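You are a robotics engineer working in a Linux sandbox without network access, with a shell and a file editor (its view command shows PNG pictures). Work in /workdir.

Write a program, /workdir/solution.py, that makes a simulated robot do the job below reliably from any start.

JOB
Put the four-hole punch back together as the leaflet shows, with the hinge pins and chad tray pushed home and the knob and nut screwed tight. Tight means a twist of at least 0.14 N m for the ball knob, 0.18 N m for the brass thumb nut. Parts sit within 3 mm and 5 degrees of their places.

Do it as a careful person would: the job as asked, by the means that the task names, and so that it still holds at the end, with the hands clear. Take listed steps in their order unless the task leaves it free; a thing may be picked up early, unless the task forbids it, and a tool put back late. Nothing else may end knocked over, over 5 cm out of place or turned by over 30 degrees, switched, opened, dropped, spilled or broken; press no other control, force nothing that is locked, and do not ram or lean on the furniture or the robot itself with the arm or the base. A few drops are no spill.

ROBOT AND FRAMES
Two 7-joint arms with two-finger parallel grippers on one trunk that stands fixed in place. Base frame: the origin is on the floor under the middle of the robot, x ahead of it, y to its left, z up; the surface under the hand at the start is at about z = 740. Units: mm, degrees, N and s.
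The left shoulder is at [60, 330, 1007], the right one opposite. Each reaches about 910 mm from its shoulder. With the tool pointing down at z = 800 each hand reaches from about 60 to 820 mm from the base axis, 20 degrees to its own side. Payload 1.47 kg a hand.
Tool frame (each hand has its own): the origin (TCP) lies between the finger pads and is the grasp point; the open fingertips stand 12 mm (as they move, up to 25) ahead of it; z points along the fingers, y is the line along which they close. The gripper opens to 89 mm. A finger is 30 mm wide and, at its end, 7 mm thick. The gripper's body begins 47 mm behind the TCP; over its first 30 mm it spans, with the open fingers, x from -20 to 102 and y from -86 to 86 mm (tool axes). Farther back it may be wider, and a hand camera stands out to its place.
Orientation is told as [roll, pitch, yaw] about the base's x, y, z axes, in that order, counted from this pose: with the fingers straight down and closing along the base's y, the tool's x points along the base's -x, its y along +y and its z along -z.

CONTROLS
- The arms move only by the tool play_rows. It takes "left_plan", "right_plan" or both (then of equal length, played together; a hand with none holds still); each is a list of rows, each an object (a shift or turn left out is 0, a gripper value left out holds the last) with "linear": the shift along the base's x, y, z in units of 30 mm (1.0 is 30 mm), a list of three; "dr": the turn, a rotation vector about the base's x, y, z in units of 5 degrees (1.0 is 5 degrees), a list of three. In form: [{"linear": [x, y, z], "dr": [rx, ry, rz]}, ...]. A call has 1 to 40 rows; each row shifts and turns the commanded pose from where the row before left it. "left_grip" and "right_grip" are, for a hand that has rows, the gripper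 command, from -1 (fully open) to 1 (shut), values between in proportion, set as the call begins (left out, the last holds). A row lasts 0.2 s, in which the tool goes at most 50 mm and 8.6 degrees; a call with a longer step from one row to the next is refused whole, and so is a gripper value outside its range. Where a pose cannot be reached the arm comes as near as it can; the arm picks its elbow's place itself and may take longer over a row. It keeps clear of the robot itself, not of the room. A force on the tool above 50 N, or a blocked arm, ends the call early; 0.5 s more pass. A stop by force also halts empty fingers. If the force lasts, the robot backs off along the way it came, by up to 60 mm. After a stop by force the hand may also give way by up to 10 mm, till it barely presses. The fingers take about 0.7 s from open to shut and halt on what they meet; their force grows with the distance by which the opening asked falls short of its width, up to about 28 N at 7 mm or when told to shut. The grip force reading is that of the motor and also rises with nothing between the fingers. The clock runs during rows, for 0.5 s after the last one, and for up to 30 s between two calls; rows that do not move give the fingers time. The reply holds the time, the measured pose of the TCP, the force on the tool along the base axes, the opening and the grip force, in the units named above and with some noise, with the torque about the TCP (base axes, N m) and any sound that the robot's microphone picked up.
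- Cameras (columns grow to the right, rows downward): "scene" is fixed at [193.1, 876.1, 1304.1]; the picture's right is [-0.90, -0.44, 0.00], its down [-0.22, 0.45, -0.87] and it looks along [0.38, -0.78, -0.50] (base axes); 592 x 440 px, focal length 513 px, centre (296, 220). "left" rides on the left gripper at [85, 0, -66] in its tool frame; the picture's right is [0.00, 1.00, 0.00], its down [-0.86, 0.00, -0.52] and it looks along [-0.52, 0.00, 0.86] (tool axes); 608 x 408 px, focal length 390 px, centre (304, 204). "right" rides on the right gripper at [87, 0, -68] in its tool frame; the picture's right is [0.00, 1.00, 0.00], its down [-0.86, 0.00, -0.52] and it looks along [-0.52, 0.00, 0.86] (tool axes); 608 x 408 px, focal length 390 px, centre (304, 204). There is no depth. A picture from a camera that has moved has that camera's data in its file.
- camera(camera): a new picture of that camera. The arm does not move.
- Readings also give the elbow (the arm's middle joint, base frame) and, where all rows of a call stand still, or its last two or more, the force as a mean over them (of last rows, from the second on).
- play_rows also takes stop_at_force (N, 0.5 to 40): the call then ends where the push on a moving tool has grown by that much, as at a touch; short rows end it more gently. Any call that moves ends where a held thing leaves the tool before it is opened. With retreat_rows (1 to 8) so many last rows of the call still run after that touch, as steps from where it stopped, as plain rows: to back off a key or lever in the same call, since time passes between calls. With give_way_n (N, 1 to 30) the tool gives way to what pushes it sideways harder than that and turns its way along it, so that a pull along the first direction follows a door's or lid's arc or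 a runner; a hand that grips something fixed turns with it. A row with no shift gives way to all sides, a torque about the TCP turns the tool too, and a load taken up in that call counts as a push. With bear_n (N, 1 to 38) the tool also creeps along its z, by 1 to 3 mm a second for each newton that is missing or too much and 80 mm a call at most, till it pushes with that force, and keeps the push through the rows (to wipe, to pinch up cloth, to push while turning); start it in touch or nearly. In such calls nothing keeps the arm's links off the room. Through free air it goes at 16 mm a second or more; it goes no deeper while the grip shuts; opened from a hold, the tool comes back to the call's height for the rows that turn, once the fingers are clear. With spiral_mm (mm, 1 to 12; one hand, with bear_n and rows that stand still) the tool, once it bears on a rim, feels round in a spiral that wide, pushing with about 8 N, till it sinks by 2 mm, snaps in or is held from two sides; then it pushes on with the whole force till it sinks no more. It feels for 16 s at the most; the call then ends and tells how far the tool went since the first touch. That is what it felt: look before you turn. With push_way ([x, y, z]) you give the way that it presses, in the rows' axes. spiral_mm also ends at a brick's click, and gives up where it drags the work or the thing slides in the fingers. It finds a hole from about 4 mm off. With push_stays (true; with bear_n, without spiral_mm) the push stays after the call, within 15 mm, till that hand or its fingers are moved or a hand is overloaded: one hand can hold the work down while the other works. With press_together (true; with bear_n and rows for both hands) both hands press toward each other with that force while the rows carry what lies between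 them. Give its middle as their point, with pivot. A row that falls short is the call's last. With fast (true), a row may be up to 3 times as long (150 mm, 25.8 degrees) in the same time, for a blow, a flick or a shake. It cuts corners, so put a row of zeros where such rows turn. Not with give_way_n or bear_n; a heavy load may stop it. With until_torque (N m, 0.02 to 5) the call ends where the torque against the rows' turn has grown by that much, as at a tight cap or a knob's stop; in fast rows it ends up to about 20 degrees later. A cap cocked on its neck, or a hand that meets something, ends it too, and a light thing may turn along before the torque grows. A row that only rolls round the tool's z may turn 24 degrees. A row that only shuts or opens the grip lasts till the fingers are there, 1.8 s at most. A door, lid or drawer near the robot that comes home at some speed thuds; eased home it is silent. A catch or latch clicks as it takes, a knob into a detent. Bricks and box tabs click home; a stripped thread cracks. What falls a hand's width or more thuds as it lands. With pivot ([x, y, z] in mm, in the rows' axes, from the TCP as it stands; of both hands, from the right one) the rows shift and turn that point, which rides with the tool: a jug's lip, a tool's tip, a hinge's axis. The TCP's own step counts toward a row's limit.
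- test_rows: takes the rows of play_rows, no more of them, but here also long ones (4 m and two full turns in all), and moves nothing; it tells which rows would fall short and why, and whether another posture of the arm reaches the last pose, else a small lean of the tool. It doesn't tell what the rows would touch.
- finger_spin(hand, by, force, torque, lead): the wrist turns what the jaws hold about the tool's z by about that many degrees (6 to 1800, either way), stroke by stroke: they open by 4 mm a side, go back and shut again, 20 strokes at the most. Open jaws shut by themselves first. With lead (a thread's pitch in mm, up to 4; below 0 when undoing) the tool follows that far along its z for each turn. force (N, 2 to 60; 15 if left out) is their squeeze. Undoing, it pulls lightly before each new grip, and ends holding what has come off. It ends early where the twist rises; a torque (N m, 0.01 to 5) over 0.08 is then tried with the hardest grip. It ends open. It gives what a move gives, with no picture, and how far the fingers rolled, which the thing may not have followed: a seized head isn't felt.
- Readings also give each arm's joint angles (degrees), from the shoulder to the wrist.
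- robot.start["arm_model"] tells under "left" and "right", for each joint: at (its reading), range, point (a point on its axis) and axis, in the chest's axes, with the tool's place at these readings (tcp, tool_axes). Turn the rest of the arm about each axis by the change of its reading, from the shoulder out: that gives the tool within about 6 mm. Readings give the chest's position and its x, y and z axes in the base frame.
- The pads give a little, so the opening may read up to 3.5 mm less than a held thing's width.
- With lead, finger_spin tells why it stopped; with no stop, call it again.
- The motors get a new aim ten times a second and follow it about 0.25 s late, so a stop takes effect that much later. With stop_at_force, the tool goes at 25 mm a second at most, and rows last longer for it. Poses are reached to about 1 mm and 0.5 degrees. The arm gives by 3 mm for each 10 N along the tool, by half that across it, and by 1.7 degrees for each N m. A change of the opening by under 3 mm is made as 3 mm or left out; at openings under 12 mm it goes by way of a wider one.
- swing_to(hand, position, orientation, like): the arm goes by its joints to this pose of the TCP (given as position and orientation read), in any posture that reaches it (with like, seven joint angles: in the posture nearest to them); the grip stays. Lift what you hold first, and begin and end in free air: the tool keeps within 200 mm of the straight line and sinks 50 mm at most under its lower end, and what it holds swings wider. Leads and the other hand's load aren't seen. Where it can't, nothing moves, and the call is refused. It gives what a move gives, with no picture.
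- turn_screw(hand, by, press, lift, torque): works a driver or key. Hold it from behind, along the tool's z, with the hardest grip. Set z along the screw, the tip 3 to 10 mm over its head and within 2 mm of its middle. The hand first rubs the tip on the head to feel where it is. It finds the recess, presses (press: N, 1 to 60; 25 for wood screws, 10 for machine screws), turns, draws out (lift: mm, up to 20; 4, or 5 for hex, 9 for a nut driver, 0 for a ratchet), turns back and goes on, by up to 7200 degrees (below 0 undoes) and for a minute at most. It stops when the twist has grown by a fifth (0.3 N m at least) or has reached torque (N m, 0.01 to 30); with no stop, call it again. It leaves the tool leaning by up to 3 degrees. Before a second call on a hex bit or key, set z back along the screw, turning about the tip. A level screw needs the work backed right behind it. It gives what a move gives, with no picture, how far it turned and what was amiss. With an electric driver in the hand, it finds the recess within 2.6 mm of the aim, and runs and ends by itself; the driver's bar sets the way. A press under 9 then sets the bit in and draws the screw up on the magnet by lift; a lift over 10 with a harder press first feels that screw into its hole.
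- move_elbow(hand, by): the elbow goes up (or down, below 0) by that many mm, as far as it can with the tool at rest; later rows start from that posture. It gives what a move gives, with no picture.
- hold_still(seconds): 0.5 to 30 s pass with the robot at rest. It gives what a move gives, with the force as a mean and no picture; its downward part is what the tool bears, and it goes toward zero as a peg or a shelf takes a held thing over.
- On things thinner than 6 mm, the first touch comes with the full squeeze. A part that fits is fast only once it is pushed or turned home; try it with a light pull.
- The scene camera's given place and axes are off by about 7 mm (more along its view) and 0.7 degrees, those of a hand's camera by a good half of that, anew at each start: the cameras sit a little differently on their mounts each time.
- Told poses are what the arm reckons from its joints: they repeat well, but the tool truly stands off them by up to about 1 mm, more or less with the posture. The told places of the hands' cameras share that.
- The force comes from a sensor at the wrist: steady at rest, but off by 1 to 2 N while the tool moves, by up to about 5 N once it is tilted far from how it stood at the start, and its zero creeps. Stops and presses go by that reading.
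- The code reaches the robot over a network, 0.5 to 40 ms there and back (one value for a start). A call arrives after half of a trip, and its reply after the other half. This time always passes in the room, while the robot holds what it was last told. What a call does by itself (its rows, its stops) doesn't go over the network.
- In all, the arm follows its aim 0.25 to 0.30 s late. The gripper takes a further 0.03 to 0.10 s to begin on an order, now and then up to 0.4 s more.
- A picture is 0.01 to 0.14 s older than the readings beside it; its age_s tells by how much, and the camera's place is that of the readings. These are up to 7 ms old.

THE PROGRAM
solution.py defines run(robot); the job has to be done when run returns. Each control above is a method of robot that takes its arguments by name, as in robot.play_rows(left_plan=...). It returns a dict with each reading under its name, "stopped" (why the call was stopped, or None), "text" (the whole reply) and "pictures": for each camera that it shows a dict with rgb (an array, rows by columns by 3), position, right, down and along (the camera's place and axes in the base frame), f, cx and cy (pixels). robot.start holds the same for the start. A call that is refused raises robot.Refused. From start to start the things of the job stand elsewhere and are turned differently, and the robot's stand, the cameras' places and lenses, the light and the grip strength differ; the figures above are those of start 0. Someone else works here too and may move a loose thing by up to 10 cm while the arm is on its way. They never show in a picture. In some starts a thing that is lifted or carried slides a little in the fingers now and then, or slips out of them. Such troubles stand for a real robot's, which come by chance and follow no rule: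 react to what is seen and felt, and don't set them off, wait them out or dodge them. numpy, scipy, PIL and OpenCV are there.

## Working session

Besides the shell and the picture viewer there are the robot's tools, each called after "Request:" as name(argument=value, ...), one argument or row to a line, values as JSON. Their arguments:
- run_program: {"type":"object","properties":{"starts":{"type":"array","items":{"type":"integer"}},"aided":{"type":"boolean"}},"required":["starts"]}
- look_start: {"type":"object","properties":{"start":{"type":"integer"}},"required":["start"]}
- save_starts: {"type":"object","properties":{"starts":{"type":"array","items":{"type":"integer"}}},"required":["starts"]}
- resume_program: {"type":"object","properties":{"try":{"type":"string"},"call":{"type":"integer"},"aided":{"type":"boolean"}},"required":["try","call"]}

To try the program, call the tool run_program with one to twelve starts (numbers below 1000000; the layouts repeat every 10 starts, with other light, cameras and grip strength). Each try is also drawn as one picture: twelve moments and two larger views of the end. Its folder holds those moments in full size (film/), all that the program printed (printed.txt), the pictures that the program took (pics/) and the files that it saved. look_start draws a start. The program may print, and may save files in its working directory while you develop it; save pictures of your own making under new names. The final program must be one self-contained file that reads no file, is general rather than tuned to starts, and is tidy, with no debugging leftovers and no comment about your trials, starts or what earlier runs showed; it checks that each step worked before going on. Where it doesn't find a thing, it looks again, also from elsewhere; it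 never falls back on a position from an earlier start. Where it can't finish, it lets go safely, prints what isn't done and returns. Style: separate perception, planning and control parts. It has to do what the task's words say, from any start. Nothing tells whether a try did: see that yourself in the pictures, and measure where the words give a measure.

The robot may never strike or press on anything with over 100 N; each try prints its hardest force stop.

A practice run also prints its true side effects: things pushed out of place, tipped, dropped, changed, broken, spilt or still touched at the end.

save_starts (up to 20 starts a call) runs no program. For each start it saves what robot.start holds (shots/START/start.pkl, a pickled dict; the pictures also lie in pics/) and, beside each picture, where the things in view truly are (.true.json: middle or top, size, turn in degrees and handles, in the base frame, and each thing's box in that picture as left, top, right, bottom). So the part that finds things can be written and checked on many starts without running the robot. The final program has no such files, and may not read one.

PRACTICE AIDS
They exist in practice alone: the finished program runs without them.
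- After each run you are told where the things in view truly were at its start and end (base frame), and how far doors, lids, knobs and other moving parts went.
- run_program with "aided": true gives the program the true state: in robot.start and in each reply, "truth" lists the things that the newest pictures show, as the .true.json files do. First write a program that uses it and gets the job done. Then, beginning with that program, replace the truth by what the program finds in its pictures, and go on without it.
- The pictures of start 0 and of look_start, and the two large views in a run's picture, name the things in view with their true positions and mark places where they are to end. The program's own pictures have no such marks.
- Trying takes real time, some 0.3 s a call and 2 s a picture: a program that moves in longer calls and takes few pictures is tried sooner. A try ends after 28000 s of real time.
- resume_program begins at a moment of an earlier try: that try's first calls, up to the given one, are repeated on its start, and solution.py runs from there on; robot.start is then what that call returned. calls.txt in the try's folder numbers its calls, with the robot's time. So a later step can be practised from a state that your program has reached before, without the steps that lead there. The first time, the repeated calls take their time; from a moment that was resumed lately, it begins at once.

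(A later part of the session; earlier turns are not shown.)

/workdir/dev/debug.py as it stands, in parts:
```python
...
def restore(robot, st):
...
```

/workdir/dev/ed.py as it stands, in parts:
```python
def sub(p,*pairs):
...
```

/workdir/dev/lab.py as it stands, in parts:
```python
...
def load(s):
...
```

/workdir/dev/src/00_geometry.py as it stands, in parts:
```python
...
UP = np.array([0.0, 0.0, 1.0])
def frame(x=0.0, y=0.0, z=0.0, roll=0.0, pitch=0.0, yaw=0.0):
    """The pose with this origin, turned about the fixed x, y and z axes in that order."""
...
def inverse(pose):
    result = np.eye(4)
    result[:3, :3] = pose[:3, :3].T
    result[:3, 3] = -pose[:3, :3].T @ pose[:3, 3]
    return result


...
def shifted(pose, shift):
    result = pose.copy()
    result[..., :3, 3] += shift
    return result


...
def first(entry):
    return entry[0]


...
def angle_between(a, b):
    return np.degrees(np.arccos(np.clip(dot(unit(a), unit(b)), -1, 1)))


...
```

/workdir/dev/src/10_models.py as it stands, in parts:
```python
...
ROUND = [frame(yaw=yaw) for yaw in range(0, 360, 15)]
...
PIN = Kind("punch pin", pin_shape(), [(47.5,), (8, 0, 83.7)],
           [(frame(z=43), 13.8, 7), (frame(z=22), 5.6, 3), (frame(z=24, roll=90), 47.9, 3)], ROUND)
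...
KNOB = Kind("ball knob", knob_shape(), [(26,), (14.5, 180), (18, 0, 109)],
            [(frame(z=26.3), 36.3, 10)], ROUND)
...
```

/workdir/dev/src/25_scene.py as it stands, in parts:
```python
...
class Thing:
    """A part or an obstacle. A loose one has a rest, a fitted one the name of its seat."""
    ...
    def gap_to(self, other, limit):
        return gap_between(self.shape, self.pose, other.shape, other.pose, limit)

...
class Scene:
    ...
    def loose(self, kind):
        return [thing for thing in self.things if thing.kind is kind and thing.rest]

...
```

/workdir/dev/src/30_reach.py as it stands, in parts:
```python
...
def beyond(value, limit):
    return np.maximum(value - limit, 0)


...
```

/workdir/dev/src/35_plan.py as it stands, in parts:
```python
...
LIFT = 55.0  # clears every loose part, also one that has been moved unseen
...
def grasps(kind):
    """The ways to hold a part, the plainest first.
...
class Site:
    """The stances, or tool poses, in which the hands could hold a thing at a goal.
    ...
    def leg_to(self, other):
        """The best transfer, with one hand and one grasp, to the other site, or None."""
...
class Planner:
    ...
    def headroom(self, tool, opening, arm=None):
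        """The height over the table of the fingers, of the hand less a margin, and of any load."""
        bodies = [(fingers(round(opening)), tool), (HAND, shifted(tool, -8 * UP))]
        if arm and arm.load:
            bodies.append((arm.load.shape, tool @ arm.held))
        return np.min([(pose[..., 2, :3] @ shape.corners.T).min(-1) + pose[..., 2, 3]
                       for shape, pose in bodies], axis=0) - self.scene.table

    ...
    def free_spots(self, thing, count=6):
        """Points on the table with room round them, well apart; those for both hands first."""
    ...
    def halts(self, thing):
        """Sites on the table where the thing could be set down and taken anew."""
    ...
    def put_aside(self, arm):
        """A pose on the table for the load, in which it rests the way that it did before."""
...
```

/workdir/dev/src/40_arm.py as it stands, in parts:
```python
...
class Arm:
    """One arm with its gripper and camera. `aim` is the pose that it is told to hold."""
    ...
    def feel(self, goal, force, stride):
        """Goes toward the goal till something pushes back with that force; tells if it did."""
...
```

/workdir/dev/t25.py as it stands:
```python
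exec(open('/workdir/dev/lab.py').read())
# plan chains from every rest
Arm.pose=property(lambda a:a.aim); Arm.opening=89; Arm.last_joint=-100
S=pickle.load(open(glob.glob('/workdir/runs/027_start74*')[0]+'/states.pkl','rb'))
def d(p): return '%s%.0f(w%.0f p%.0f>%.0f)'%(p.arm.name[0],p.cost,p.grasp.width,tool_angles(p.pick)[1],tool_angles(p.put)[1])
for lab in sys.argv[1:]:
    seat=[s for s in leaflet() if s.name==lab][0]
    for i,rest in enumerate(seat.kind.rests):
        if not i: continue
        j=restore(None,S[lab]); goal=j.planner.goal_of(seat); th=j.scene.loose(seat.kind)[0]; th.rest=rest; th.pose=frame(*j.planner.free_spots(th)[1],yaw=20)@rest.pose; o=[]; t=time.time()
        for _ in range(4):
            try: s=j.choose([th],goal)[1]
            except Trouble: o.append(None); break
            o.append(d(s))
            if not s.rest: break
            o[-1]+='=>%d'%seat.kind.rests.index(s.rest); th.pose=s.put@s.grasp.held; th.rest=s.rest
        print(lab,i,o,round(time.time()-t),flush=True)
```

```bash
cd /workdir/dev; cat src/25_scene.py src/40_arm.py
```

```text
# ======================================================================================
# Perception: the things on the table
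# ======================================================================================

class Thing:
    """A part or an obstacle. A loose one has a rest, a fitted one the name of its seat."""

    def __init__(self, kind, pose, rest=None):
        self.kind, self.shape, self.pose, self.rest = kind, kind.shape, pose, rest
        self.seat = None
        self.score = 0.0

    @property
    def centre(self):
        return carry(self.pose, self.shape.centre)

    @property
    def spot(self):
        """The level frame on the table under the middle of a loose thing's footprint."""
        return self.pose @ inverse(self.rest.pose)

    @property
    def evidence(self):
        """By how much its edges show better than they do by chance. A pin's are faint."""
        return self.score - (0.22 if self.kind is PIN else 0.35)

    def lookalikes(self):
        """The other poses, each with its rest, that give much the same footprint."""
        return [(self.spot @ frame(yaw=yaw) @ rest.pose, rest) for rest in self.kind.rests
                for yaw in ((0,) if rest.round else (0, 180))
                if abs(rest.size - self.rest.size) < 2 and (yaw or rest is not self.rest)
                and self.kind not in (SPRING, STOP)]

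    def gap_to(self, other, limit):
        return gap_between(self.shape, self.pose, other.shape, other.pose, limit)

    def shown(self, view):
        """The share of it that lies in the view."""
        return view.shows(view.project(carry(self.pose, self.shape.points[::7]))).mean()


def obstacle(shape, pose):
    return Thing(Kind("obstacle", shape, []), pose)


class Chart:
    """Views laid over one another on level planes, less what known things cover."""

    def __init__(self, views, table, centre, half_size):
        self.views, self.table = views, table
        self.corner, self.extent = centre[:2] - half_size, 2 * np.ones(2) * half_size
        self.unexplained = [view.clear.astype(np.float32) for view in views]

    def explain(self, thing):
        for view, mask in zip(self.views, self.unexplained):
            mask *= 1 - cv2.dilate(view.cover(thing.shape.solids, thing.pose), disc(3))

    def covers(self, thing):
        """Whether the thing lies within the chart, and two views show it well."""
        inside = np.abs((thing.centre[:2] - self.corner) / self.extent - 0.5).max() < 0.42
        shares = [thing.shown(view) for view in self.views]
        return inside and sum(share > (0.5 if thing.kind.large else 0.9) for share in shares) > 1

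    def layer(self, colour, level, cell):
        """For each cell, the share of the views that show the colour, and whether any sees it."""
        size = (self.extent / cell).astype(int)
        total = np.zeros((size[1], size[0], 2), np.float32)
        for view, mask in zip(self.views, self.unexplained):
            pixels = np.float32(view.middle + [[0, 0], [90, 0], [90, 90], [0, 90]])
            cells = (view.on_level(pixels, self.table + level)[:, :2] - self.corner) / cell
            total += cv2.warpPerspective(cv2.merge([view.colours[colour] * mask, mask]),
                                         cv2.getPerspectiveTransform(pixels, np.float32(cells)),
                                         tuple(size))
        return total[..., 0] / np.maximum(total[..., 1], 1), total[..., 1] > 0.9

    def candidates(self, kind, least):
        """(score, thing) wherever the footprint of one of the kind's rests fits."""
        cell, step, strictness = (4.0, 5, 4) if kind.large else (1.5, 15, 1)
        facing = kind in (BED, STAND)  # their fronts are toward the robot
        for rest in kind.rests:
            shown = self.layer(kind.shape.colour, rest.level, cell)[0] ** strictness
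            x, y, width, height = cv2.boundingRect(np.uint8(shown > least))
            if not width:
                continue
            yaws = np.arange(-90, 90, step) if facing else rest.yaws(step)
            scores = np.array([cv2.filter2D(shown[y:y + height, x:x + width], -1,
                                            stencil(rest, yaw, cell),
                                            borderType=cv2.BORDER_CONSTANT) for yaw in yaws])
            best = scores.max(0)
            for j, i in np.argwhere((best > least) & (best == cv2.dilate(best, disc(6)))):
                spot = frame(*self.corner + cell * np.array([x + i, y + j]), self.table,
                             yaw=yaws[scores[:, j, i].argmax()])
                yield best[j, i], Thing(kind, spot @ rest.pose, rest)
                if not rest.round and not facing:
                    yield best[j, i], Thing(kind, spot @ frame(yaw=180) @ rest.pose, rest)

    def agreement(self, thing):
        """The shares of its footprint, and of a band around the thing, that show its colour."""
        top = shifted(thing.spot, thing.rest.level * UP)
        shown, area = np.zeros(2), np.ones(2)
        for view, mask in zip(self.views, self.unexplained):
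            if thing.shown(view):
                gap = cv2.distanceTransform(1 - view.cover(thing.shape.solids, thing.pose),
                                            cv2.DIST_L2, 3) / view.scale(thing.centre)
                for k, where in enumerate((view.cover(thing.rest.patches, top) > 0,
                                           (gap > 3) & (gap < 7))):
                    shown[k] += view.colours[thing.shape.colour][where] @ mask[where]
                    area[k] += mask[where].sum()
        return shown / area

    def suggests(self, thing):
        fill, spill = self.agreement(thing)
        return fill > 0.45 and fill - spill > 0.4

    def misses(self, thing):
        """Whether the views show the thing's spot, but not the thing."""
        top = carry(thing.spot, [thing.rest.level * UP])
        if not thing.kind.large and not any(sample(mask, view.project(top))[0] > 0.9 for
                                            view, mask in zip(self.views, self.unexplained)):
            return False
        fill, spill = self.agreement(thing)
        return fill - spill < (0.72 if thing.kind.large else 0.3)


@lru_cache(maxsize=None)
def stencil(rest, yaw, cell):
    """A kernel that gives the mean inside a footprint less the mean around it."""
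    half = int(max(np.linalg.norm(p.corners, axis=1).max() for p in rest.patches) / cell) + 5
    inside = np.zeros((8 * half + 4, 8 * half + 4), np.uint8)
    for patch in rest.patches:
        corners = (carry(frame(yaw=yaw), patch.corners)[:, :2] / cell + half) * 4 + 1.5
        cv2.fillConvexPoly(inside, cv2.convexHull(corners.round().astype(np.int32)), 1)
    gap = cv2.distanceTransform(1 - inside, cv2.DIST_L2, 3)
    around = (gap > 4) & (gap < 14)
    kernel = inside / inside.sum() - around / around.sum()
    return np.float32(kernel.reshape(2 * half + 1, 4, -1, 4).sum((1, 3)))


def keep_odd_edges(view, things):
    """Wipes the things' edges from the view, and marks those that are left as a colour."""
    for thing in things:
        _, pixels, normals = visible_edges(thing.shape, thing.pose, view)
        along = normals[:, ::-1] * [1, -1] * 2 * view.scale(thing.centre)
        strokes = np.stack([pixels - along, pixels + along], 1).round().astype(np.int32)
        cv2.polylines(view.wiped, list(strokes), False, 1, 3)
    view.edge_maps.clear()
    edges = np.uint8(np.linalg.norm(view.directions("channels"), axis=2) > 0.7) & view.clear
    edges &= 1 - cv2.dilate(view.wiped, disc(3))
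    view.colours["odd"] = np.float32(cv2.dilate(edges, disc(3)))


def spot_bed(views, table):
    """The rough pose of the bed, or None."""
    found = list(Chart(views, table, np.array([550, 0]), np.array([350, 700])).candidates(BED, 0.3))
    return max(found, key=first)[1].pose if found else None


class Scene:
    """What is known of the table and of the things on it."""

    def __init__(self, bed):
        self.bed, self.table = bed, bed.pose[2, 3]
        self.things = [bed]
        self.table_outline, self.fences = None, []
        self.wall = bed.pose @ frame(STAND_DEPTH)  # a cautious guess, till the table is mapped

    def loose(self, kind):
        return [thing for thing in self.things if thing.kind is kind and thing.rest]

    def missing(self):
        """The kinds of small parts of which fewer are known than the leaflet shows."""
        known, needed = ([each.kind for each in group] for group in (self.things, leaflet()))
        return [kind for kind in SMALL_KINDS if known.count(kind) < needed.count(kind)]

    def near(self, thing, margin=80):
        return [other for other in self.things if other is not thing
                and np.linalg.norm(other.centre - thing.centre)
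                < other.shape.radius + thing.shape.radius + margin]

    def move_bed(self, pose):
        change = pose @ inverse(self.bed.pose)
        for thing in self.things:
            if thing.seat or thing is self.bed:
                thing.pose = change @ thing.pose

    def follow_bed(self, views):
        """Finds the bed anew, if the views show it better somewhere else."""
        self.bed.score = edge_score(BED.shape, self.bed.pose, views, self.near(self.bed))
        rough = spot_bed(views, self.table)
        if rough is not None:
            pose = fit(BED.shape, rough, views, (5, 5, 0, 0, 0, 8), reaches=COARSE_TO_FINE)
            score = edge_score(BED.shape, pose, views)
            if score > self.bed.score + 0.1:
                self.move_bed(pose)
                self.bed.score = score

    def fitted(self, seat_name):
        """The part in that seat, or None."""
        return next((thing for thing in self.things if thing.seat == seat_name), None)

    def pose_of(self, seat):
        return (self.fitted(seat.base) if seat.base else self.bed).pose @ seat.place

    def settle(self, thing, views, radius=4):
        """Fits a thing that rests on the table to the views that show it best, and scores it."""
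        views = [view for view in views if thing.shown(view) > (0.12 if thing.kind.large else 0.6)]
        views.sort(key=lambda view: -thing.shown(view) * view.scale(thing.centre))
        views, others = views[:8 if thing.kind.large else 4], self.near(thing)
        spread = (5, 5, 0, 0, 0, 0 if thing.rest.round else 8)
        if views and thing.kind.large:
            pose = fit(thing.shape, thing.pose, views, spread, others, reaches=COARSE_TO_FINE)
            slides = np.vstack([np.outer(np.arange(-90, 90), pose[:3, k]) for k in (0, 1)])
            pose = search(thing.shape, [pose], views, slides, others)[1]
            thing.pose = fit(thing.shape, pose, views, spread, others)
        elif views:
            poses = [thing.spot @ frame(yaw=turn) @ thing.rest.pose
                     for turn in ((0,) if thing.rest.round else range(-12, 13, 4))]
            pose = search(thing.shape, poses, views, grid(radius, 0.8), others)[1]
            thing.pose = fit(thing.shape, pose, views, spread, others, reaches=(3, 2, 1.5))
        thing.score = edge_score(thing.shape, thing.pose, views, others)

    def merit(self, chart, thing):
        """Settles the thing, and tells how well the views bear it out; 0 if they don't."""
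        self.settle(thing, chart.views)
        fill, spill = chart.agreement(thing)
        plausible = (thing.evidence > 0 and fill > 0.45
                     and (thing.kind.large or spill < 0.06 + thing.score ** 3))
        usual = thing.rest is thing.kind.rests[0]
        return plausible * (thing.score + 0.5 * fill - spill + 0.02 * usual)

    def admit(self, chart, rivals):
        """Takes in the best of several readings of one patch, if the views bear it out."""
        merits = [self.merit(chart, thing) for thing in rivals]
        if max(merits, default=0) > 0:
            self.things.append(rivals[np.argmax(merits)])
            chart.explain(self.things[-1])

    def confirms(self, thing, view):
        """Fits a loose thing to a close view; tells if it is there, and lies as was thought."""
        chart = Chart([view], self.table, thing.centre, 0)
        for other in self.near(thing):
            chart.explain(other)
        self.settle(thing, [view], radius=8)
        if thing.evidence < -0.04 or chart.misses(thing):
            return False
        best = thought = thing.score + 0.03, thing.pose, thing.rest
        for thing.pose, thing.rest in thing.lookalikes():
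            self.settle(thing, [view])
            best = max(best, (thing.score, thing.pose, thing.rest), key=first)
        thing.score, thing.pose, thing.rest = best
        return best is thought

    def fit_load(self, load, held, pinch, view):
        """The pose of a held part in the tool's frame. From then on the view leaves it out."""
        shape, load.pose = load.shape, view.tool @ held
        others = self.near(load) + [obstacle(fingers(round(view.opening) + 2), view.tool)]
        clear, view.clear = view.clear, np.ones_like(view.clear)
        pads = view.tool @ pinch
        pose = fit(shape, load.pose, [view], (0.1, 0.3, 0.6, 0.1, 0.2, 0.1), others, pads)
        slides, options = np.outer(np.arange(-12, 5, 0.6), UP), []
        for pitch in range(-60, 61, 3):
            swung = pads @ frame(pitch=pitch) @ inverse(pads) @ pose
            score, slid = search(shape, [swung], [view], slides, others)
            doubt = (0.1 + max(abs(pitch) - 20, 0) / 300) * (2 if load.kind is SPRING else 1)
            options.append((score - doubt, doubt, slid))
        _, doubt, slid = max(options, key=first)
        slid = fit(shape, slid, [view], (0.3, 0.3, 1, 0.1, 2, 0.1), others, pads, (3, 2, 1.5))
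        gain = edge_score(shape, slid, [view], others) - edge_score(shape, pose, [view], others)
        load.pose = slid if gain > doubt else pose
        load.score = edge_score(shape, load.pose, [view], others)
        view.clear = clear * (1 - cv2.dilate(view.cover(shape.solids, load.pose), disc(4)))
        return inverse(view.tool) @ load.pose

    def refit(self, seat, views):
        """Fits the bed, and the part that carries the seat, to close views of the seat."""
        self.move_bed(fit(BED.shape, self.bed.pose, views, (1, 1, 1, 0, 0, 0.2),
                          self.near(self.bed), frame(*self.pose_of(seat)[:3, 3])))
        self.bed.score = edge_score(BED.shape, self.bed.pose, views, self.near(self.bed))
        if seat.base:
            base = self.fitted(seat.base)
            pivot, play = PLAY[base.kind]
            base.pose = fit(base.shape, base.pose, views, play, self.near(base), base.pose @ pivot)

    def shortfall(self, seat, views):
        """How far the views show the seat's part to stand out, and how clearly they show it."""
        part, way = self.fitted(seat.name), self.bed.pose[:3, :3] @ seat.way
        across = grid(1.2, 0.8, tuple(np.flatnonzero(seat.way == 0))) @ self.bed.pose[:3, :3].T
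        shifts = np.vstack([across - out * way for out in np.arange(-1, seat.depth + 3, 0.5)])
< truncated lines 289-290 >
... [home], views, shifts, self.near(part))
        return (home - pose)[:3, 3] @ way, score

    def shows_fitted(self, seat, view, proud):
        """Whether the view shows the part in its seat, standing out by about so much at most.

        A punch pin is grey on grey, so it is known by the top of its spring being hidden.
        """
        if seat.kind is not PIN:
            out, score = self.shortfall(seat, [view])
            return out < proud + 3.1 and score > 0.3
        spring = self.fitted(seat.name.replace(PIN.name, SPRING.name))
        coils = cv2.erode(view.cover(spring.shape.solids, spring.pose), disc(2)) & view.clear
        cap = view.cover(PIN.shape.solids[1:], self.pose_of(seat))
        hidden, bare = (view.colours["yellow"][coils & part > 0] for part in (cap, 1 - cap))
        return min(hidden.size, bare.size) > 20 and bare.mean() - hidden.mean() > 0.4

    def update(self, views, centre, half_size):
        """Forgets what the views show to be gone, and takes in what is new round the centre."""
        chart = Chart(views, self.table, centre, half_size)
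        doubted = [thing for thing in self.things if thing.rest and thing.kind not in (BED, STAND)
                   and chart.covers(thing)]
        self.things = [thing for thing in self.things if thing not in doubted]
        for thing in self.things:
            chart.explain(thing)
        for thing in sorted(doubted, key=lambda thing: -thing.shape.radius):
            self.settle(thing, views, radius=8)
            if not chart.misses(thing):
                self.admit(chart, [thing])
        first_time = self.table_outline is None
        if first_time:
            self.outline_table(Chart(views, self.table, centre, half_size + 150))
        for kind in LARGE_KINDS:
            if not self.loose(kind):
                self.admit(chart, [thing for _, thing in self.candidates(chart, [kind], 0.35)[-8:]])
        if first_time:
            self.fence_off(Chart(views, self.table, centre, half_size + 150))
        self.admit_small(chart, SMALL_KINDS, 0.5)
        self.admit_small(chart, self.missing(), 0.35)

    def candidates(self, chart, kinds, least):
        """(score, thing) for what may lie on the table, by its colour; the likeliest last."""
        return sorted(((score, thing) for kind in kinds
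                       for score, thing in chart.candidates(kind, least)
                       if self.in_the_open(thing.spot[None, :3, 3], 6)), key=first)

    def admit_small(self, chart, kinds, least):
        found = self.candidates(chart, kinds, least)
        while found:
            best, leader = found[-1]
            group = [c for c in found if distance(c[1].spot, leader.spot) < 22]
            found = [c for c in found if c not in group]
            self.admit(chart, [thing for score, thing in group
                               if score > best - 0.2 and chart.suggests(thing)])

    def look_for(self, kind, views, centre, half_size):
        """Looks for a dropped part by its edges alone, on the table and on top of other things."""
        chart = Chart(views, self.table, centre, half_size)
        for thing in self.things:
            if thing.kind not in DECKS:
                chart.explain(thing)
        for view in views:
            keep_odd_edges(view, self.things)
        found = []
        for point, rest in itertools.product(self.odd_spots(chart), kind.rests):
            others = self.near(Thing(kind, frame(*point)), 30)
            poses = [frame(*point, yaw=yaw) @ rest.pose
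                     for yaw in range(0, 1 if rest.round else 360, 12)]
            thing = Thing(kind, search(kind.shape, poses, views, grid(18, 1.1), others)[1], rest)
            self.settle(thing, views)
            if chart.covers(thing) and all(thing.gap_to(other, 0) > -3 for other in others):
                found.append((thing.evidence, thing))
        evidence, thing = max(found, key=first, default=(0, None))
        if evidence > 0.08:
            self.things.append(thing)
        return found

    def odd_spots(self, chart, cell=2.0):
        """Points on the table and on the decks where the views agree on unexplained edges."""
        spots = []
        for deck in [None] + [thing for thing in self.things if thing.kind in DECKS]:
            top = deck.pose[2, 3] + DECKS[deck.kind] if deck else self.table
            shown = chart.layer("odd", top - self.table + 8, cell)[0]
            density = cv2.GaussianBlur(shown ** 3, (0, 0), 8 / cell)
            peaks = (density > 0.12) & (density == cv2.dilate(density, disc(6)))
            for j, i in np.argwhere(peaks):
                point = np.array([[*chart.corner + cell * np.array([i, j]), top]])
                if (deck.shape.gap(carry(inverse(deck.pose), point), 6) < 6 if deck
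                        else self.in_the_open(point, 6)):
                    spots.append((density[j, i], point[0]))
        return [point for _, point in sorted(spots, key=first)[-12:]]

    def outline_table(self, chart, cell=4.0):
        shown, seen = chart.layer("any", 0, cell)
        bare = cv2.morphologyEx(np.uint8(seen & (shown < 0.8)), cv2.MORPH_OPEN, disc(4))
        self.table_outline = np.float32(cv2.convexHull(cv2.findNonZero(bare)) * cell + chart.corner)

    def fence_off(self, chart, cell=4.0):
        """Takes note of the wall behind the table, and of bulky things on it that aren't known."""
        for thing in self.things:
            chart.explain(thing)
        taken = np.uint8(chart.layer("any", 0, cell)[0] > 0.8)
        hull = np.int32((self.table_outline - chart.corner) / cell + 0.5)
        taken &= cv2.fillConvexPoly(np.zeros_like(taken), hull, 1)
        bulky = cv2.morphologyEx(taken, cv2.MORPH_OPEN, disc(5))
        bulky = cv2.dilate(bulky, disc(3)) & taken
        for contour in cv2.findContours(bulky, cv2.RETR_EXTERNAL, cv2.CHAIN_APPROX_SIMPLE)[0]:
            if cv2.contourArea(contour) > 50:
                corners = cv2.convexHull(contour)[:, 0] * cell + chart.corner
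                fence = Solid([(x, y, z) for x, y in corners for z in (0, FENCE_HEIGHT)])
                self.fences.append(obstacle(Shape([fence], step=8), frame(z=self.table)))
        self.things += self.fences
        stands = self.loose(STAND)
        front = stands[0].pose if stands else self.bed.pose
        depth = ((self.table_outline[:, 0] - front[:2, 3]) @ front[:2, 0]).max()
        self.wall = front @ frame(min(depth, STAND_DEPTH + 5) if stands else depth - 40)

    def wall_gap(self, shape, pose):
        """How far the shape stays from the wall that rises behind the table."""
        return -carry(inverse(self.wall) @ pose, shape.corners)[:, 0].max()

    def in_the_open(self, points, margin):
        """Whether the points lie that far from the table's edge and from the fences."""
        return (all(cv2.pointPolygonTest(self.table_outline, (x, y), True) > margin
                    for x, y in points[:, :2])
                and all(fence.shape.gap(points * [1, 1, 0], margin) >= margin
                        for fence in self.fences))


# ======================================================================================
# Control: the arms
# ======================================================================================

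class Trouble(Exception):
    """A step did not work as meant."""


class Lost(Exception):
    """The job cannot be finished."""


class Link:
    """The robot's controls, with its newest readings."""

    def __init__(self, robot):
        self.robot = robot
        self.readings = robot.start

    def call(self, control, **arguments):
        try:
            reply = getattr(self.robot, control)(**arguments)
        except self.robot.Refused as refusal:
            raise Trouble(f"{control} was refused: {refusal}") from refusal
        if "left_position" in reply:
            self.readings = reply
        return reply


class Arm:
    """One arm with its gripper and camera. `aim` is the pose that it is told to hold."""

    ELBOW_UP = [60, -28, -30, 122, -14, 82, -143]

    def __init__(self, link, name):
        self.link, self.name = link, name
        start = link.robot.start
        shoulder = np.add(start["arm_model"][name]["point"][0], start["chest position"])
        self.reach = Reach(shoulder)
        self.camera = Camera(start["pictures"][name], self.pose)
        self.aim, self.readings_of_aim = self.pose, 1
        self.load = self.source = None  # the part in the fingers, and the pose in which it lay
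        self.grasp = self.held = None  # how it was taken, and its pose in the tool's frame now
        self.setbacks = []  # poses that the arm could not get to in the present step
        self.way_out = self.last_view = None
        self.berth = tool_pose((330, 480 * self.reach.side, 1050), 60 * self.reach.side)
        self.parked = False

    def reading(self, what):
        return self.link.readings[f"{self.name}_{what}"]

    @property
    def pose(self):
        return frame(*self.reading("position"), *self.reading("orientation")) @ TOOL_DOWN

    @property
    def force(self):
        return np.array(self.reading("force"), float)

    @property
    def opening(self):
        return float(self.reading("width"))

    @property
    def last_joint(self):
        return self.reading("joint angles")[6]

    @property
    def sag(self):
        """How far the elbow is below its highest place."""
        return float(self.reach.posture(self.pose).elbow - self.reading("elbow")[2])

    def reluctance(self, tool):
        """A cost for poses like those that the arm could not get to."""
        return 4 * sum((np.linalg.norm((tool - pose)[..., :3, 3], axis=-1) < 140)
                       & (np.abs(tool - pose)[..., :3, :3].max((-2, -1)) < 0.27)
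                       for pose in self.setbacks)

    def look(self):
        reply = self.link.call("camera", camera=self.name)
        self.last_view = View(reply["pictures"][self.name], self.camera, self.opening)
        return self.last_view

    def rows(self, poses, stride):
        """The rows that lead through the poses, turning the way that the wrist can."""
        return self.rows_through(self.reach.path(self.aim, self.last_joint, poses, stride))

    def rows_through(self, steps):
        rows, last = [], self.aim
        for pose in steps:
            rows.append({"linear": ((pose[:3, 3] - last[:3, 3]) / 30).tolist(),
                         "dr": (turn_between(last, pose) / 5).tolist()})
            last = pose
        return rows

    def play(self, rows, **options):
        return self.link.call("play_rows", **{f"{self.name}_plan": rows}, **options)

    def grip(self, opening):
        return {f"{self.name}_grip": float(np.clip(1 - opening / 44.6, -1, 1))}

    def open_to(self, opening):
        self.play([{}], **self.grip(opening))

    def holds(self):
        return self.load is not None and self.opening > 4

    def give_up(self, why, goal):
        self.aim, self.readings_of_aim = self.pose, 0
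        if self.holds() or not self.load:
            self.setbacks.append(goal)
        raise Trouble(f"the {self.name} arm {why}")

    def could_follow(self, poses):
        """Whether the arm, from its present posture, would keep to a way through the poses."""
        steps = list(self.reach.path(self.aim, self.last_joint, poses, 40))
        rows = self.rows_through(steps[::-(1 + len(steps) // 41)][::-1]) or [{}]
        reply = self.link.call("test_rows", **{f"{self.name}_plan": rows})
        return f"{self.name} hand would fall short" not in reply

    def move(self, *poses, stride=40.0, rest=1):
        """Goes through free air by way of the poses, and rests for so many rows."""
        rows = self.rows(poses, stride) + [{}] * rest
        for start in range(0, len(rows), 40):
            stopped = self.play(rows[start:start + 40])["stopped"]
            if stopped:
                self.give_up(stopped, poses[-1])
        self.note_aim(poses[-1])

    def raise_elbow(self):
        """Brings the elbow back up if an awkward pose has left it low."""
        if self.sag > 50:
            with contextlib.suppress(Trouble):
                self.link.call("move_elbow", hand=self.name, by=self.sag - 10)

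    def untangle(self):
        """Rises as far as it can, and swings by its joints to its berth, elbow up."""
        inward = 60 * unit((self.berth - self.aim)[:3, 3] * [1, 1, 0])
        with contextlib.suppress(Trouble):
            self.move(shifted(self.aim, 50 * UP),
                      shifted(self.aim, inward + (self.berth - self.aim)[2, 3] * UP), stride=15)
        self.link.call("swing_to", hand=self.name, position=self.berth[:3, 3].tolist(),
                       orientation=tool_angles(self.berth).tolist(), like=self.ELBOW_UP)
        self.aim, self.readings_of_aim, self.parked = self.pose, 0, True

    def lift(self):
        self.move(shifted(self.aim, 25 * UP), stride=12, rest=0)

    def note_aim(self, meant):
        """Updates the aim from where the unloaded tool has come to rest."""
        shift, turn = self.pose[:3, 3] - meant[:3, 3], turn_between(meant, self.pose)
        if np.linalg.norm(shift) > 1.8 or np.linalg.norm(turn) > 1.0:
            self.readings_of_aim = 0
        self.readings_of_aim += 1
        share = max(1 / self.readings_of_aim, 0.25)
        self.aim = shifted(meant, share * shift)
        self.aim[:3, :3] = Rotation.from_rotvec(share * turn, True).as_matrix() @ meant[:3, :3]
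        if np.linalg.norm(shift) > 8 or np.linalg.norm(turn) > 5:
            self.give_up("fell short of its aim", meant)

    def feel(self, goal, force, stride):
        """Goes toward the goal till something pushes back with that force; tells if it did."""
        rows, way = self.rows([goal], stride), unit(goal[:3, 3] - self.aim[:3, 3])
        for start in range(0, len(rows), 40):
            stopped = self.play(rows[start:start + 40], stop_at_force=force)["stopped"]
            if stopped and "as much as was asked" not in stopped:
                self.give_up(stopped, goal)
            if stopped:
                self.aim = shifted(goal, way * ((self.pose[:3, 3] - goal[:3, 3]) @ way))
                return True
        self.note_aim(goal)
        return False

    def roll(self, angle, opening, step=22.0, **options):
        """Sets the opening and rolls the hand; tells how far, and if the torque stopped it."""
        angle = np.clip(angle, -38 * step, 38 * step)
        count = int(abs(angle) / step) + 1
        row = {"dr": (self.aim[:3, 2] * angle / count / 5).tolist()}
        stopped = self.play([{}] + [row] * count, **self.grip(opening), **options)["stopped"]
        if stopped and "torque grew" not in stopped:
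            self.give_up(stopped, self.aim)
        if stopped:
            angle = bearing((inverse(self.aim) @ self.pose)[:3, 0])
        self.aim = self.aim @ frame(yaw=angle)
        return angle, bool(stopped)
```

```bash
cd /workdir/dev; cat ed.py; grep -n "dijkstra" src/*; cat > /tmp/e.py <<'EOF'
from ed import sub
sub('10', '(18, 0, 109)', '(18, 0, 70.8)',
 '[(frame(-13), 15.8, 5.5)], [frame(roll=roll) for roll in range(0, 360, 45)])',
 '[(frame(-13), 15.8, 5.5)], [frame(roll=roll) for roll in range(0, 360, 45)])')
sub('00', 'from scipy.sparse.csgraph import dijkstra\n', '')
sub('35',
 ('# back: the shift to where', 'AWKWARD = 20.0'),
'''# back: the shift to where the part comes from; sight: the way in which the camera had best
# look; coaxial: the hand has to be on the part's axis; cants: how far the fingers may lean
# sideways against the part's faces, which is harmless as long as the part is loose;
# drop: how far over the table it may be let go, if a finger gets there first.
Goal = namedtuple("Goal", "pose back sight coaxial cants drop", defaults=(None, False, (0,), 0))

''',
'''            cost[(widths[index] == width) & (planner.headroom(tools, width) < 1 + cant / 7)] = np.inf
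''',
'''            drop = (widths[index] == width) * beyond(1 + cant / 7, planner.headroom(tools, width))
            cost += np.where(drop > goal.drop, np.inf, drop / 2)
''',
 ('    def halts(self, thing):', '    def put_aside(self, arm):'),
'''    def halts(self, thing):
        """Poses on the table, each with its rest, where the thing could be taken anew."""
        steady = thing.kind.rests[1:] if thing.kind is PIN else thing.kind.rests
        for point, rest in itertools.product(self.free_spots(thing), steady):
            for yaw in range(0, 1 if rest.round else 360, 45):
                there = Thing(thing.kind, frame(*point, yaw=yaw) @ rest.pose)
                if all(there.gap_to(other, 10) >= 10
                       for other in self.scene.things if other is not thing):
                    yield there.pose, rest

    def transfer(self, thing, goal, budget, halts=()):
        """The first leg of the best way for the thing to the goal, with the whole way's cost."""
        cants, drop = ((0,), 0) if thing.kind.large else ((0, 7, -7), 10)
        takes = [Site(self, thing, Goal(thing.pose, LIFT * UP, cants=cants), thing.rest)]
        puts = [Site(self, thing, goal)]
        for pose, rest in halts:
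            takes.append(Site(self, thing, Goal(pose, LIFT * UP), rest))
            puts.append(Site(self, thing, Goal(pose, LIFT * UP, drop=drop), rest))
        return first_leg(takes, puts, budget)

''',
'''def crowding(gap):''',
'''def first_leg(takes, puts, budget):
    """The first leg of the cheapest way from takes[0] to puts[0], by up to three halts.

    Legs are taken to be clear until they lie on the cheapest way and are looked into.
    """
    def bound(take, put):
        return 1 + (take.bounds + put.bounds).min()

    costs, legs = np.array([[bound(take, put) for put in puts] for take in takes]), {}
    while True:
        totals = costs + np.where(np.arange(len(puts)), np.inf, 0)
        for _ in range(3):
            totals = costs + np.r_[0, totals[1:].min(1)]
        if totals[0].min() > budget:
            return None
        here, onward = 0, totals.argmin(1)
        for _ in range(4):
            there = onward[here]
            if (here, there) not in legs:
                break
            if there == 0:
                return legs[0, onward[0]]._replace(cost=totals[0].min())
            here = there
        legs[here, there] = takes[here].leg_to(puts[there])
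        costs[here] = [bound(takes[here], put) for put in puts]
        costs[:, there] = [bound(take, puts[there]) for take in takes]


def crowding(gap):''')
EOF
PYTHONPATH=. python /tmp/e.py; grep -n "def first_leg" -A32 src/35_plan.py | head -5
```

```text
def sub(p,*pairs):
    p=[f for f in __import__('glob').glob('/workdir/dev/src/'+p+'*')+['/workdir/dev/'+p]][0]; s=open(p).read()
    for a,b in zip(pairs[::2],pairs[1::2]):
        if isinstance(a,tuple):
            i=s.index(a[0]); j=s.index(a[1],i) if a[1] else len(s); s=s[:i]+b+s[j:]
        else:
            assert a in s,(p,a); s=s.replace(a,b)
    open(p,'w').write(s)
src/00_geometry.py:19:from scipy.sparse.csgraph import dijkstra
src/35_plan.py:200:            costs, onward = dijkstra(weights, indices=1, return_predecessors=True)
108:def first_leg(takes, puts, budget):
109-    """The first leg of the cheapest way from takes[0] to puts[0], by up to three halts.
110-
111-    Legs are taken to be clear until they lie on the cheapest way and are looked into.
112-    """
```

```bash
cd /workdir/dev; cat > /tmp/e.py <<'EOF'
from ed import sub
sub('00', 'from scipy.spatial import', 'from scipy.sparse.csgraph import dijkstra\nfrom scipy.spatial import')
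sub('35',
 ('def first_leg(', 'def crowding(gap):'),
'''def first_leg(takes, puts, budget):
    """The first leg of the cheapest way from the first site to the last, or None.

    What is set down at puts[i] can be taken anew at takes[i + 1]. Legs count as clear
    until they lie on the cheapest way and are looked into.
    """
    def bound(take, put):
        return 1 + (take.bounds + put.bounds).min()

    costs, legs = np.array([[bound(take, put) for put in puts] for take in takes]), {}
    while True:
        graph = np.pad(costs, ((0, 1), (1, 0)), constant_values=np.inf)
        totals, onward = dijkstra(graph.T, indices=len(puts), return_predecessors=True)
        if totals[0] > budget:
            return None
        here = 0
        while (here, onward[here] - 1) in legs:
            here = onward[here]
        if here == len(puts):
            return legs[0, onward[0] - 1]._replace(cost=totals[0])
        there = onward[here] - 1
        legs[here, there] = takes[here].leg_to(puts[there])
        costs[here] = [bound(takes[here], put) for put in puts]
        costs[:, there] = [bound(take, puts[there]) for take in takes]


''',
 ('        puts = [Site(self, thing, goal)]', '    def put_aside'),
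'''        puts = []
        for pose, rest in halts:
            puts.append(Site(self, thing, Goal(pose, LIFT * UP, drop=drop), rest))
            takes.append(Site(self, thing, Goal(pose, LIFT * UP), rest))
        return first_leg(takes, puts + [Site(self, thing, goal)], budget)

''')
EOF
PYTHONPATH=. python /tmp/e.py; sed -n 1,30p src/00_geometry.py; python t25.py "ball knob" "thumb nut" "paper stop" "left hinge pin" 2>&1 | tail -20
```

```text
"""Reassembles the four-hole punch with two arms and their hand cameras.

The file has five parts:
  geometry    poses and convex solids
  models      the shapes of the parts, of the things around them and of the gripper
  perception  fits those shapes to the edges and colours in the pictures
  planning    chooses hands, grasps and viewpoints that are in reach and clear
  control     moves the arms, and carries out and checks the steps of the leaflet

Lengths are in mm and angles in degrees. A pose is a 4 x 4 matrix.
"""
import contextlib
import itertools
from collections import namedtuple
from functools import cached_property, lru_cache

import cv2
import numpy as np
from scipy.sparse.csgraph import dijkstra
from scipy.spatial import ConvexHull
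from scipy.spatial.transform import Rotation

# ======================================================================================
# Geometry
# ======================================================================================

UP = np.array([0.0, 0.0, 1.0])


def frame(x=0.0, y=0.0, z=0.0, roll=0.0, pitch=0.0, yaw=0.0):
ball knob 1 [None] 1
ball knob 2 ['l8(w36 p51>-20)=>0', 'l1(w36 p0>0)'] 2
thumb nut 1 ['l33(w25 p60>-30)=>2', 'l17(w25 p60>-30)=>0', 'l4(w25 p0>0)'] 6
thumb nut 2 ['l18(w25 p50>-40)=>0', 'l4(w25 p0>0)'] 3
paper stop 1 ['r21(w36 p50>-40)=>0', 'l6(w24 p0>0)'] 26
paper stop 2 ['l18(w24 p50>-40)=>0', 'l6(w24 p0>0)'] 25
left hinge pin 1 ['r22(w16 p60>-30)=>0', 'l5(w16 p0>0)'] 9
```

```bash
cd /workdir/dev; cat > /tmp/e.py <<'EOF'
from ed import sub
sub('35', '''        usable = (np.abs(square[..., 2, 1]) < 0.03) & (square[..., 2, 2] < -0.42)
''','''        usable = ((np.abs(square[..., 2, 1]) < 0.03)
                  & (angle_between(square[..., :3, 2], -UP) < (71 if goal.drop else 65)))
''')
sub('50','''        arm.feel(shifted(tool, -12 * UP), 4, 2.5)
''','''        depth = min(12, self.planner.headroom(tool, arm.opening) + 6)
        arm.feel(shifted(tool, -depth * UP), 4, 2.5)
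''')
EOF
PYTHONPATH=. python /tmp/e.py; python t25.py "ball knob" "punch head 2" "punch pin 2" "return spring 2" 2>&1 | tail -20; cat m5.py m1.py; cat debug.py build.py
```

```text
ball knob 1 [None] 2
ball knob 2 ['l8(w36 p51>-20)=>0', 'l1(w36 p0>0)'] 2
punch head 2 1 ['l22(w24 p-40>50)=>4', 'r11(w24 p60>-30)'] 9
punch head 2 2 ['r16(w50 p50>-40)=>0', 'l2(w24 p0>0)'] 8
punch head 2 3 ['r20(w26 p0>0)=>3', 'l16(w50 p50>-40)=>0', 'r2(w24 p0>0)'] 19
punch head 2 4 ['r12(w24 p40>-50)'] 9
punch head 2 5 ['l12(w24 p-40>50)=>0', 'r1(w24 p0>0)'] 8
punch pin 2 1 ['l16(w14 p34>-50)'] 6
return spring 2 1 ['l17(w11 p50>-40)=>0', 'l2(w11 p0>0)'] 4
import random
RATE = {'punch head': .25, 'return spring': .25, 'punch pin': .3, 'lever plate': .7, 'hinge pin': .4, 'ball knob': .7, 'paper stop': .6, 'thumb nut': .7, 'chad tray': .5}
FRESH = [False]; RNG = random.Random(); DROPPED = set()
wrap_method(Arm, 'lift', None, lambda *a: FRESH.__setitem__(0, True))
_move = Arm.move
def move(self, *poses, **k):
    if FRESH[0] and self.load:
        FRESH[0] = False; key = len(JOB[0].done)
        if key not in DROPPED and RNG.random() < RATE[self.load.kind.name]:
            DROPPED.add(key); rows = self.rows(poses, 40); n = RNG.randrange(1, min(len(rows), 24))
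            self.play(rows[:n]); self.play((rows + [{}] * 3)[n:n + 3], **self.grip(self.opening + 8)); self.play([{}] * 3); self.open_to(0)
            self.give_up(f'INJECT {self.load.kind.name} {n}/{len(rows)}', poses[-1])
    return _move(self, *poses, **k)
Arm.move = move
def main(job):
    RNG.seed(str(job.link.readings['left_position']))
    try:
        if not STATE: job.persist(job.explore)
        elif LABEL.startswith('recover'): job.recover()
        job.assemble()
    finally:
        job.stand_down(); print('left', [s.name for s in job.left_to_do()][:1])
    mark('end')
def main(job):
    try:
        if not STATE: job.persist(job.explore)
        elif LABEL.startswith('recover'): job.recover()
        job.assemble()
    finally:
        job.stand_down(); print('left', [s.name for s in job.left_to_do()][:1])
    mark('end')


# ---------------------------------------------------------------- development harness
import pickle, base64, time, traceback
np.set_printoptions(precision=2, suppress=True, linewidth=200)
N = [0]; VLOG = []; STATES = {}; TRACE = open('trace.txt', 'w')
def T(*a): print(f'[{N[0]}]', *a, file=TRACE, flush=True)
def six(M): return np.r_[M[:3, 3], Rotation.from_matrix(M[:3, :3]).as_euler('xyz', degrees=True)]
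KINDS = {k.name: k for k in LARGE_KINDS + SMALL_KINDS}
_call = Link.call
def call(self, control, **a):
    r = _call(self, control, **a); N[0] += 1
    h = a.get('hand') or a.get('camera') or ('left' if 'left_plan' in a else 'right')
    if control == 'camera':
        VLOG.append(dict(n=N[0], cam=h, pic={k: v for k, v in r['pictures'][h].items() if k != 'rgb'}, opening=self.readings[h + '_width'], truth=r.get('truth'), state=snap(JOB[0])))
    elif control == 'test_rows':
        if 'short' in r['text']: T('TEST', r['text'][-170:])
    else:
        extra = {k: v for k, v in r.items() if not k.startswith(('left_', 'right_', 'chest', 'left joints', 'right joints', 'stopped in')) and k not in ('t', 'text', 'pictures', 'truth') and v}
        if 'stopped' in extra: extra['stopped'] = extra['stopped'].replace("the force on the tool changed by as much as was asked; the commanded pose now lies on the row's line, as far along as the tool got", 'touch')
        a = {k: np.round(v, 2).tolist() if isinstance(v, (float, list)) and not k.endswith('plan') else v for k, v in a.items()}
        T(r.get('t'), control[:6], h[0], len(a.get(h + '_plan', [])), {k: v for k, v in a.items() if not k.endswith('plan')} or '', r[h + '_position'], r[h + '_orientation'], 'F', r[h + '_force'], 'M', r[h + '_moment'], 'w', r[h + '_width'], r[h + '_finger_force'], 'j', np.round(r[h + '_joint angles'])[[0, 1, 3, 6]].astype(int).tolist(), 'el', r[h + '_elbow'][2], extra or '')
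    return r
Link.call = call
def snap(job):
    th = lambda t: (t.kind.name, t.pose.copy(), t.kind.rests.index(t.rest) if t.rest else None, t.seat, t.score, None if t.kind.name in KINDS else t.shape.corners)
    sc = job.scene
    return dict(n=N[0], done=list(job.done), focus=getattr(job, 'focus', None), things=sc and [th(t) for t in sc.things], outline=sc and sc.table_outline, wall=sc and sc.wall, table=sc and sc.table,
                arms=[dict({k: list(v) if k == 'setbacks' else v and tuple(v) if k == 'grasp' else v for k, v in vars(a).items() if k not in ('link', 'reach', 'camera', 'load', 'last_view')}, shoulder=a.reach.shoulder, cam=dict(vars(a.camera)), load=a.load and th(a.load)) for a in job.arms])
def restore(robot, st):
    def th(n, p, r, place, score, corners):
        k = KINDS.get(n) or Kind(n, Shape([Solid(corners)], step=8), [])
        t = Thing(k, p, None if r is None else k.rests[r]); t.seat = place; t.score = score; return t
    job = Job.__new__(Job); job.link = robot and Link(robot); job.arms = []
    for d in st['arms']:
        d = dict(d); a = Arm.__new__(Arm); a.link = job.link; a.reach = Reach(d.pop('shoulder')); a.camera = Camera.__new__(Camera); vars(a.camera).update(d.pop('cam'))
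        a.way_out = None; a.berth = tool_pose((330, 480 * a.reach.side, 1050), 60 * a.reach.side); a.setbacks = []; vars(a).update(d); a.grasp = Grasp(*(d.get('grasp') or (0, d['held'], 0, frame(z=18)))); a.load = a.load and th(*a.load); job.arms.append(a)
    things = [th(*t) for t in st['things']]; job.scene = sc = Scene(things[0]); sc.things = things; sc.table_outline = st['outline']; sc.table = st['table']; sc.wall = st['wall'] if 'wall' in st else (sc.loose(STAND) or [sc.bed])[0].pose @ frame(207)
    sc.fences = [t for t in things if t.kind.name not in KINDS]; job.planner = Planner(sc, job.arms); N[0] = st['n']; job.done = st.get('done'); job.focus = st.get('focus')
    return job
def wrap_method(cls, name, before=None, after=None):
    f = getattr(cls, name)
    def g(self, *a, **k):
        x = before and before(self, *a, **k); t = time.process_time(); r = f(self, *a, **k)
        if after: after(self, x, r, time.process_time() - t, *a, **k)
        return r
    setattr(cls, name, g)
JOB = [None]
def mark(label): STATES[label] = snap(JOB[0]); T('=====', label)
for _m in ('install', 'start_tray'): wrap_method(Job, _m, lambda j, seat: mark(seat.name))
for _m in ('tighten', 'push_tray'): wrap_method(Job, _m, lambda j, seat: mark('finish ' + seat.name))
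wrap_method(Job, 'recover', lambda j: (T('TROUBLE'), print(f' at call {N[0]}'), mark(f'recover {N[0]}')))
wrap_method(Job, 'pick', lambda j, th, r: T('pick', th.kind.name, th.centre, r.arm.name, round(r.cost, 1), tool_angles(r.pick), tool_angles(r.put), r.grasp.held[:3, 3]))
wrap_method(Scene, 'refit', lambda s, *r: s.bed.pose, lambda s, x, r, t, *q: T('refit', six(inverse(x) @ s.bed.pose), round(s.bed.score, 2)))
wrap_method(Job, 'study_load', lambda j, a: a.held, lambda j, x, r, t, a: T('held', a.held[:3, 3] - x[:3, 3], turn_between(x, a.held), round(a.load.score, 2)))
wrap_method(Scene, 'confirms', lambda s, th, v: th.pose, lambda s, x, r, t, th, v: T('confirms', th.kind.name, six(inverse(x) @ th.pose), round(th.score, 2), r))
wrap_method(Scene, 'shortfall', None, lambda s, x, r, t, seat, v: T('shortfall', seat.name, np.round(r, 2)))
wrap_method(Scene, 'update', None, lambda s, x, r, t, *a: T('update %.0fs' % t, ' '.join('%s(%d,%d)%d/%.2f' % (t.kind.name.split()[-1][:4], *t.centre[:2], t.kind.rests.index(t.rest), t.score) for t in s.things if t.rest)))
wrap_method(Job, 'insert', lambda j, a, tool, *r, **k: T('insert', tool[:3, 3], tool_angles(tool)))
_cal = calibrate
def calibrate(v, s, p):
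    r = _cal(v, s, p); T('calibrate', six(p), six(r), round(edge_score(s, r, v), 2)); return r
wrap_method(Scene, 'look_for', None, lambda s, x, r, t, k, *a: T('look_for', k.name, '%.0fs' % t, [(round(c, 2), th.centre.round().tolist(), k.rests.index(th.rest)) for c, th in sorted(r, key=first)[:-4:-1]]))
wrap_method(Scene, 'shows_fitted', None, lambda s, x, r, t, seat, *a: r or T('NOT FITTED', seat.name))
wrap_method(Job, 'choose', None, lambda s, x, r, t, *a: (r[1].rest or t > 5) and T('stopover %.0fs' % t, r[1].rest and r[0].kind.rests.index(r[1].rest)))
def run(robot):
    try:
        if STATE: JOB[0] = restore(robot, pickle.loads(base64.b64decode(STATE)))
        else: JOB[0] = Job(robot)
        main(JOB[0])
    except Exception: print(traceback.format_exc()[-(70 if 'Lost' in traceback.format_exc() else 600):])
    finally:
        pickle.dump(VLOG, open('views.pkl', 'wb')); pickle.dump(STATES, open('states.pkl', 'wb'))
"""build.py final | build.py MAIN.py [RUN LABEL]"""
import sys,glob,pickle,base64
src=''.join(open(f).read() for f in sorted(glob.glob('/workdir/dev/src/*.py')))
if sys.argv[1]!='final':
    st=None
    if len(sys.argv)>2:
        st=pickle.load(open(glob.glob(f'/workdir/runs/{sys.argv[2]}*')[0]+'/states.pkl','rb'))[sys.argv[3]]; print('resume at call',st['n']); st=base64.b64encode(pickle.dumps(st)).decode()
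    src+=open('/workdir/dev/debug.py').read()+f'STATE={st!r}\nLABEL={sys.argv[-1]!r}\n'+open(sys.argv[1]).read()
open('/workdir/solution.py','w').write(src.rstrip('\n')+'\n'); compile(src,'s','exec')
```

```bash
cd /workdir/dev; cat > /tmp/t.py <<'EOF'
exec(open('/workdir/dev/lab.py').read())
Arm.pose=property(lambda a:a.aim); Arm.opening=89; Arm.last_joint=-100
S=pickle.load(open(glob.glob('/workdir/runs/027_start74*')[0]+'/states.pkl','rb'))
j=restore(None,S['ball knob']); P=j.planner; th=j.scene.loose(KNOB)[0]; pt=P.free_spots(th)[1]
o=[]
for g in grasps(KNOB):
    a=frame(*pt)@KNOB.rests[1].pose@inverse(g.held)
    for tw in (ROUND[0],ROUND[12]):
        b=frame(*pt)@KNOB.rests[2].pose@tw@inverse(g.held)
        ta,tb=angle_between(a[:3,2],-UP),angle_between(b[:3,2],-UP)
        if ta<72 and tb<72: o.append((round(float(P.headroom(a,36)),1),round(float(P.headroom(b,36)),1),round(float(ta)),round(float(tb)),g.pinch[0,3]))
for x in sorted([x for x in o if x[0]>-3],key=lambda x:-x[1])[:8]: print(x)
EOF
python /tmp/t.py
```

```text
(-2.9, -3.6, 70, 39, np.float64(-11.0))
(-0.5, -5.2, 70, 39, np.float64(-13.5))
(-0.2, -8.2, 40, 69, np.float64(0.0))
(-2.0, -8.7, 70, 39, np.float64(-13.5))
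(-2.3, -13.4, 60, 49, np.float64(0.0))
(3.6, -13.8, 40, 69, np.float64(6.0))
(0.2, -15.4, 40, 69, np.float64(6.0))
(2.9, -17.9, 60, 49, np.float64(-6.0))
```

```bash
cd /workdir/dev; sed -i 's/(18, 0, 70.8)/(18, 0, 75)/' src/10_models.py; python t25.py "ball knob"; python build.py m5.py
```

```text
ball knob 1 ['r24(w36 p-40>65)=>2', 'l8(w36 p55>-20)=>0', 'l1(w36 p0>0)'] 3
ball knob 2 ['l8(w36 p45>-30)=>0', 'l1(w36 p0>0)'] 2
```

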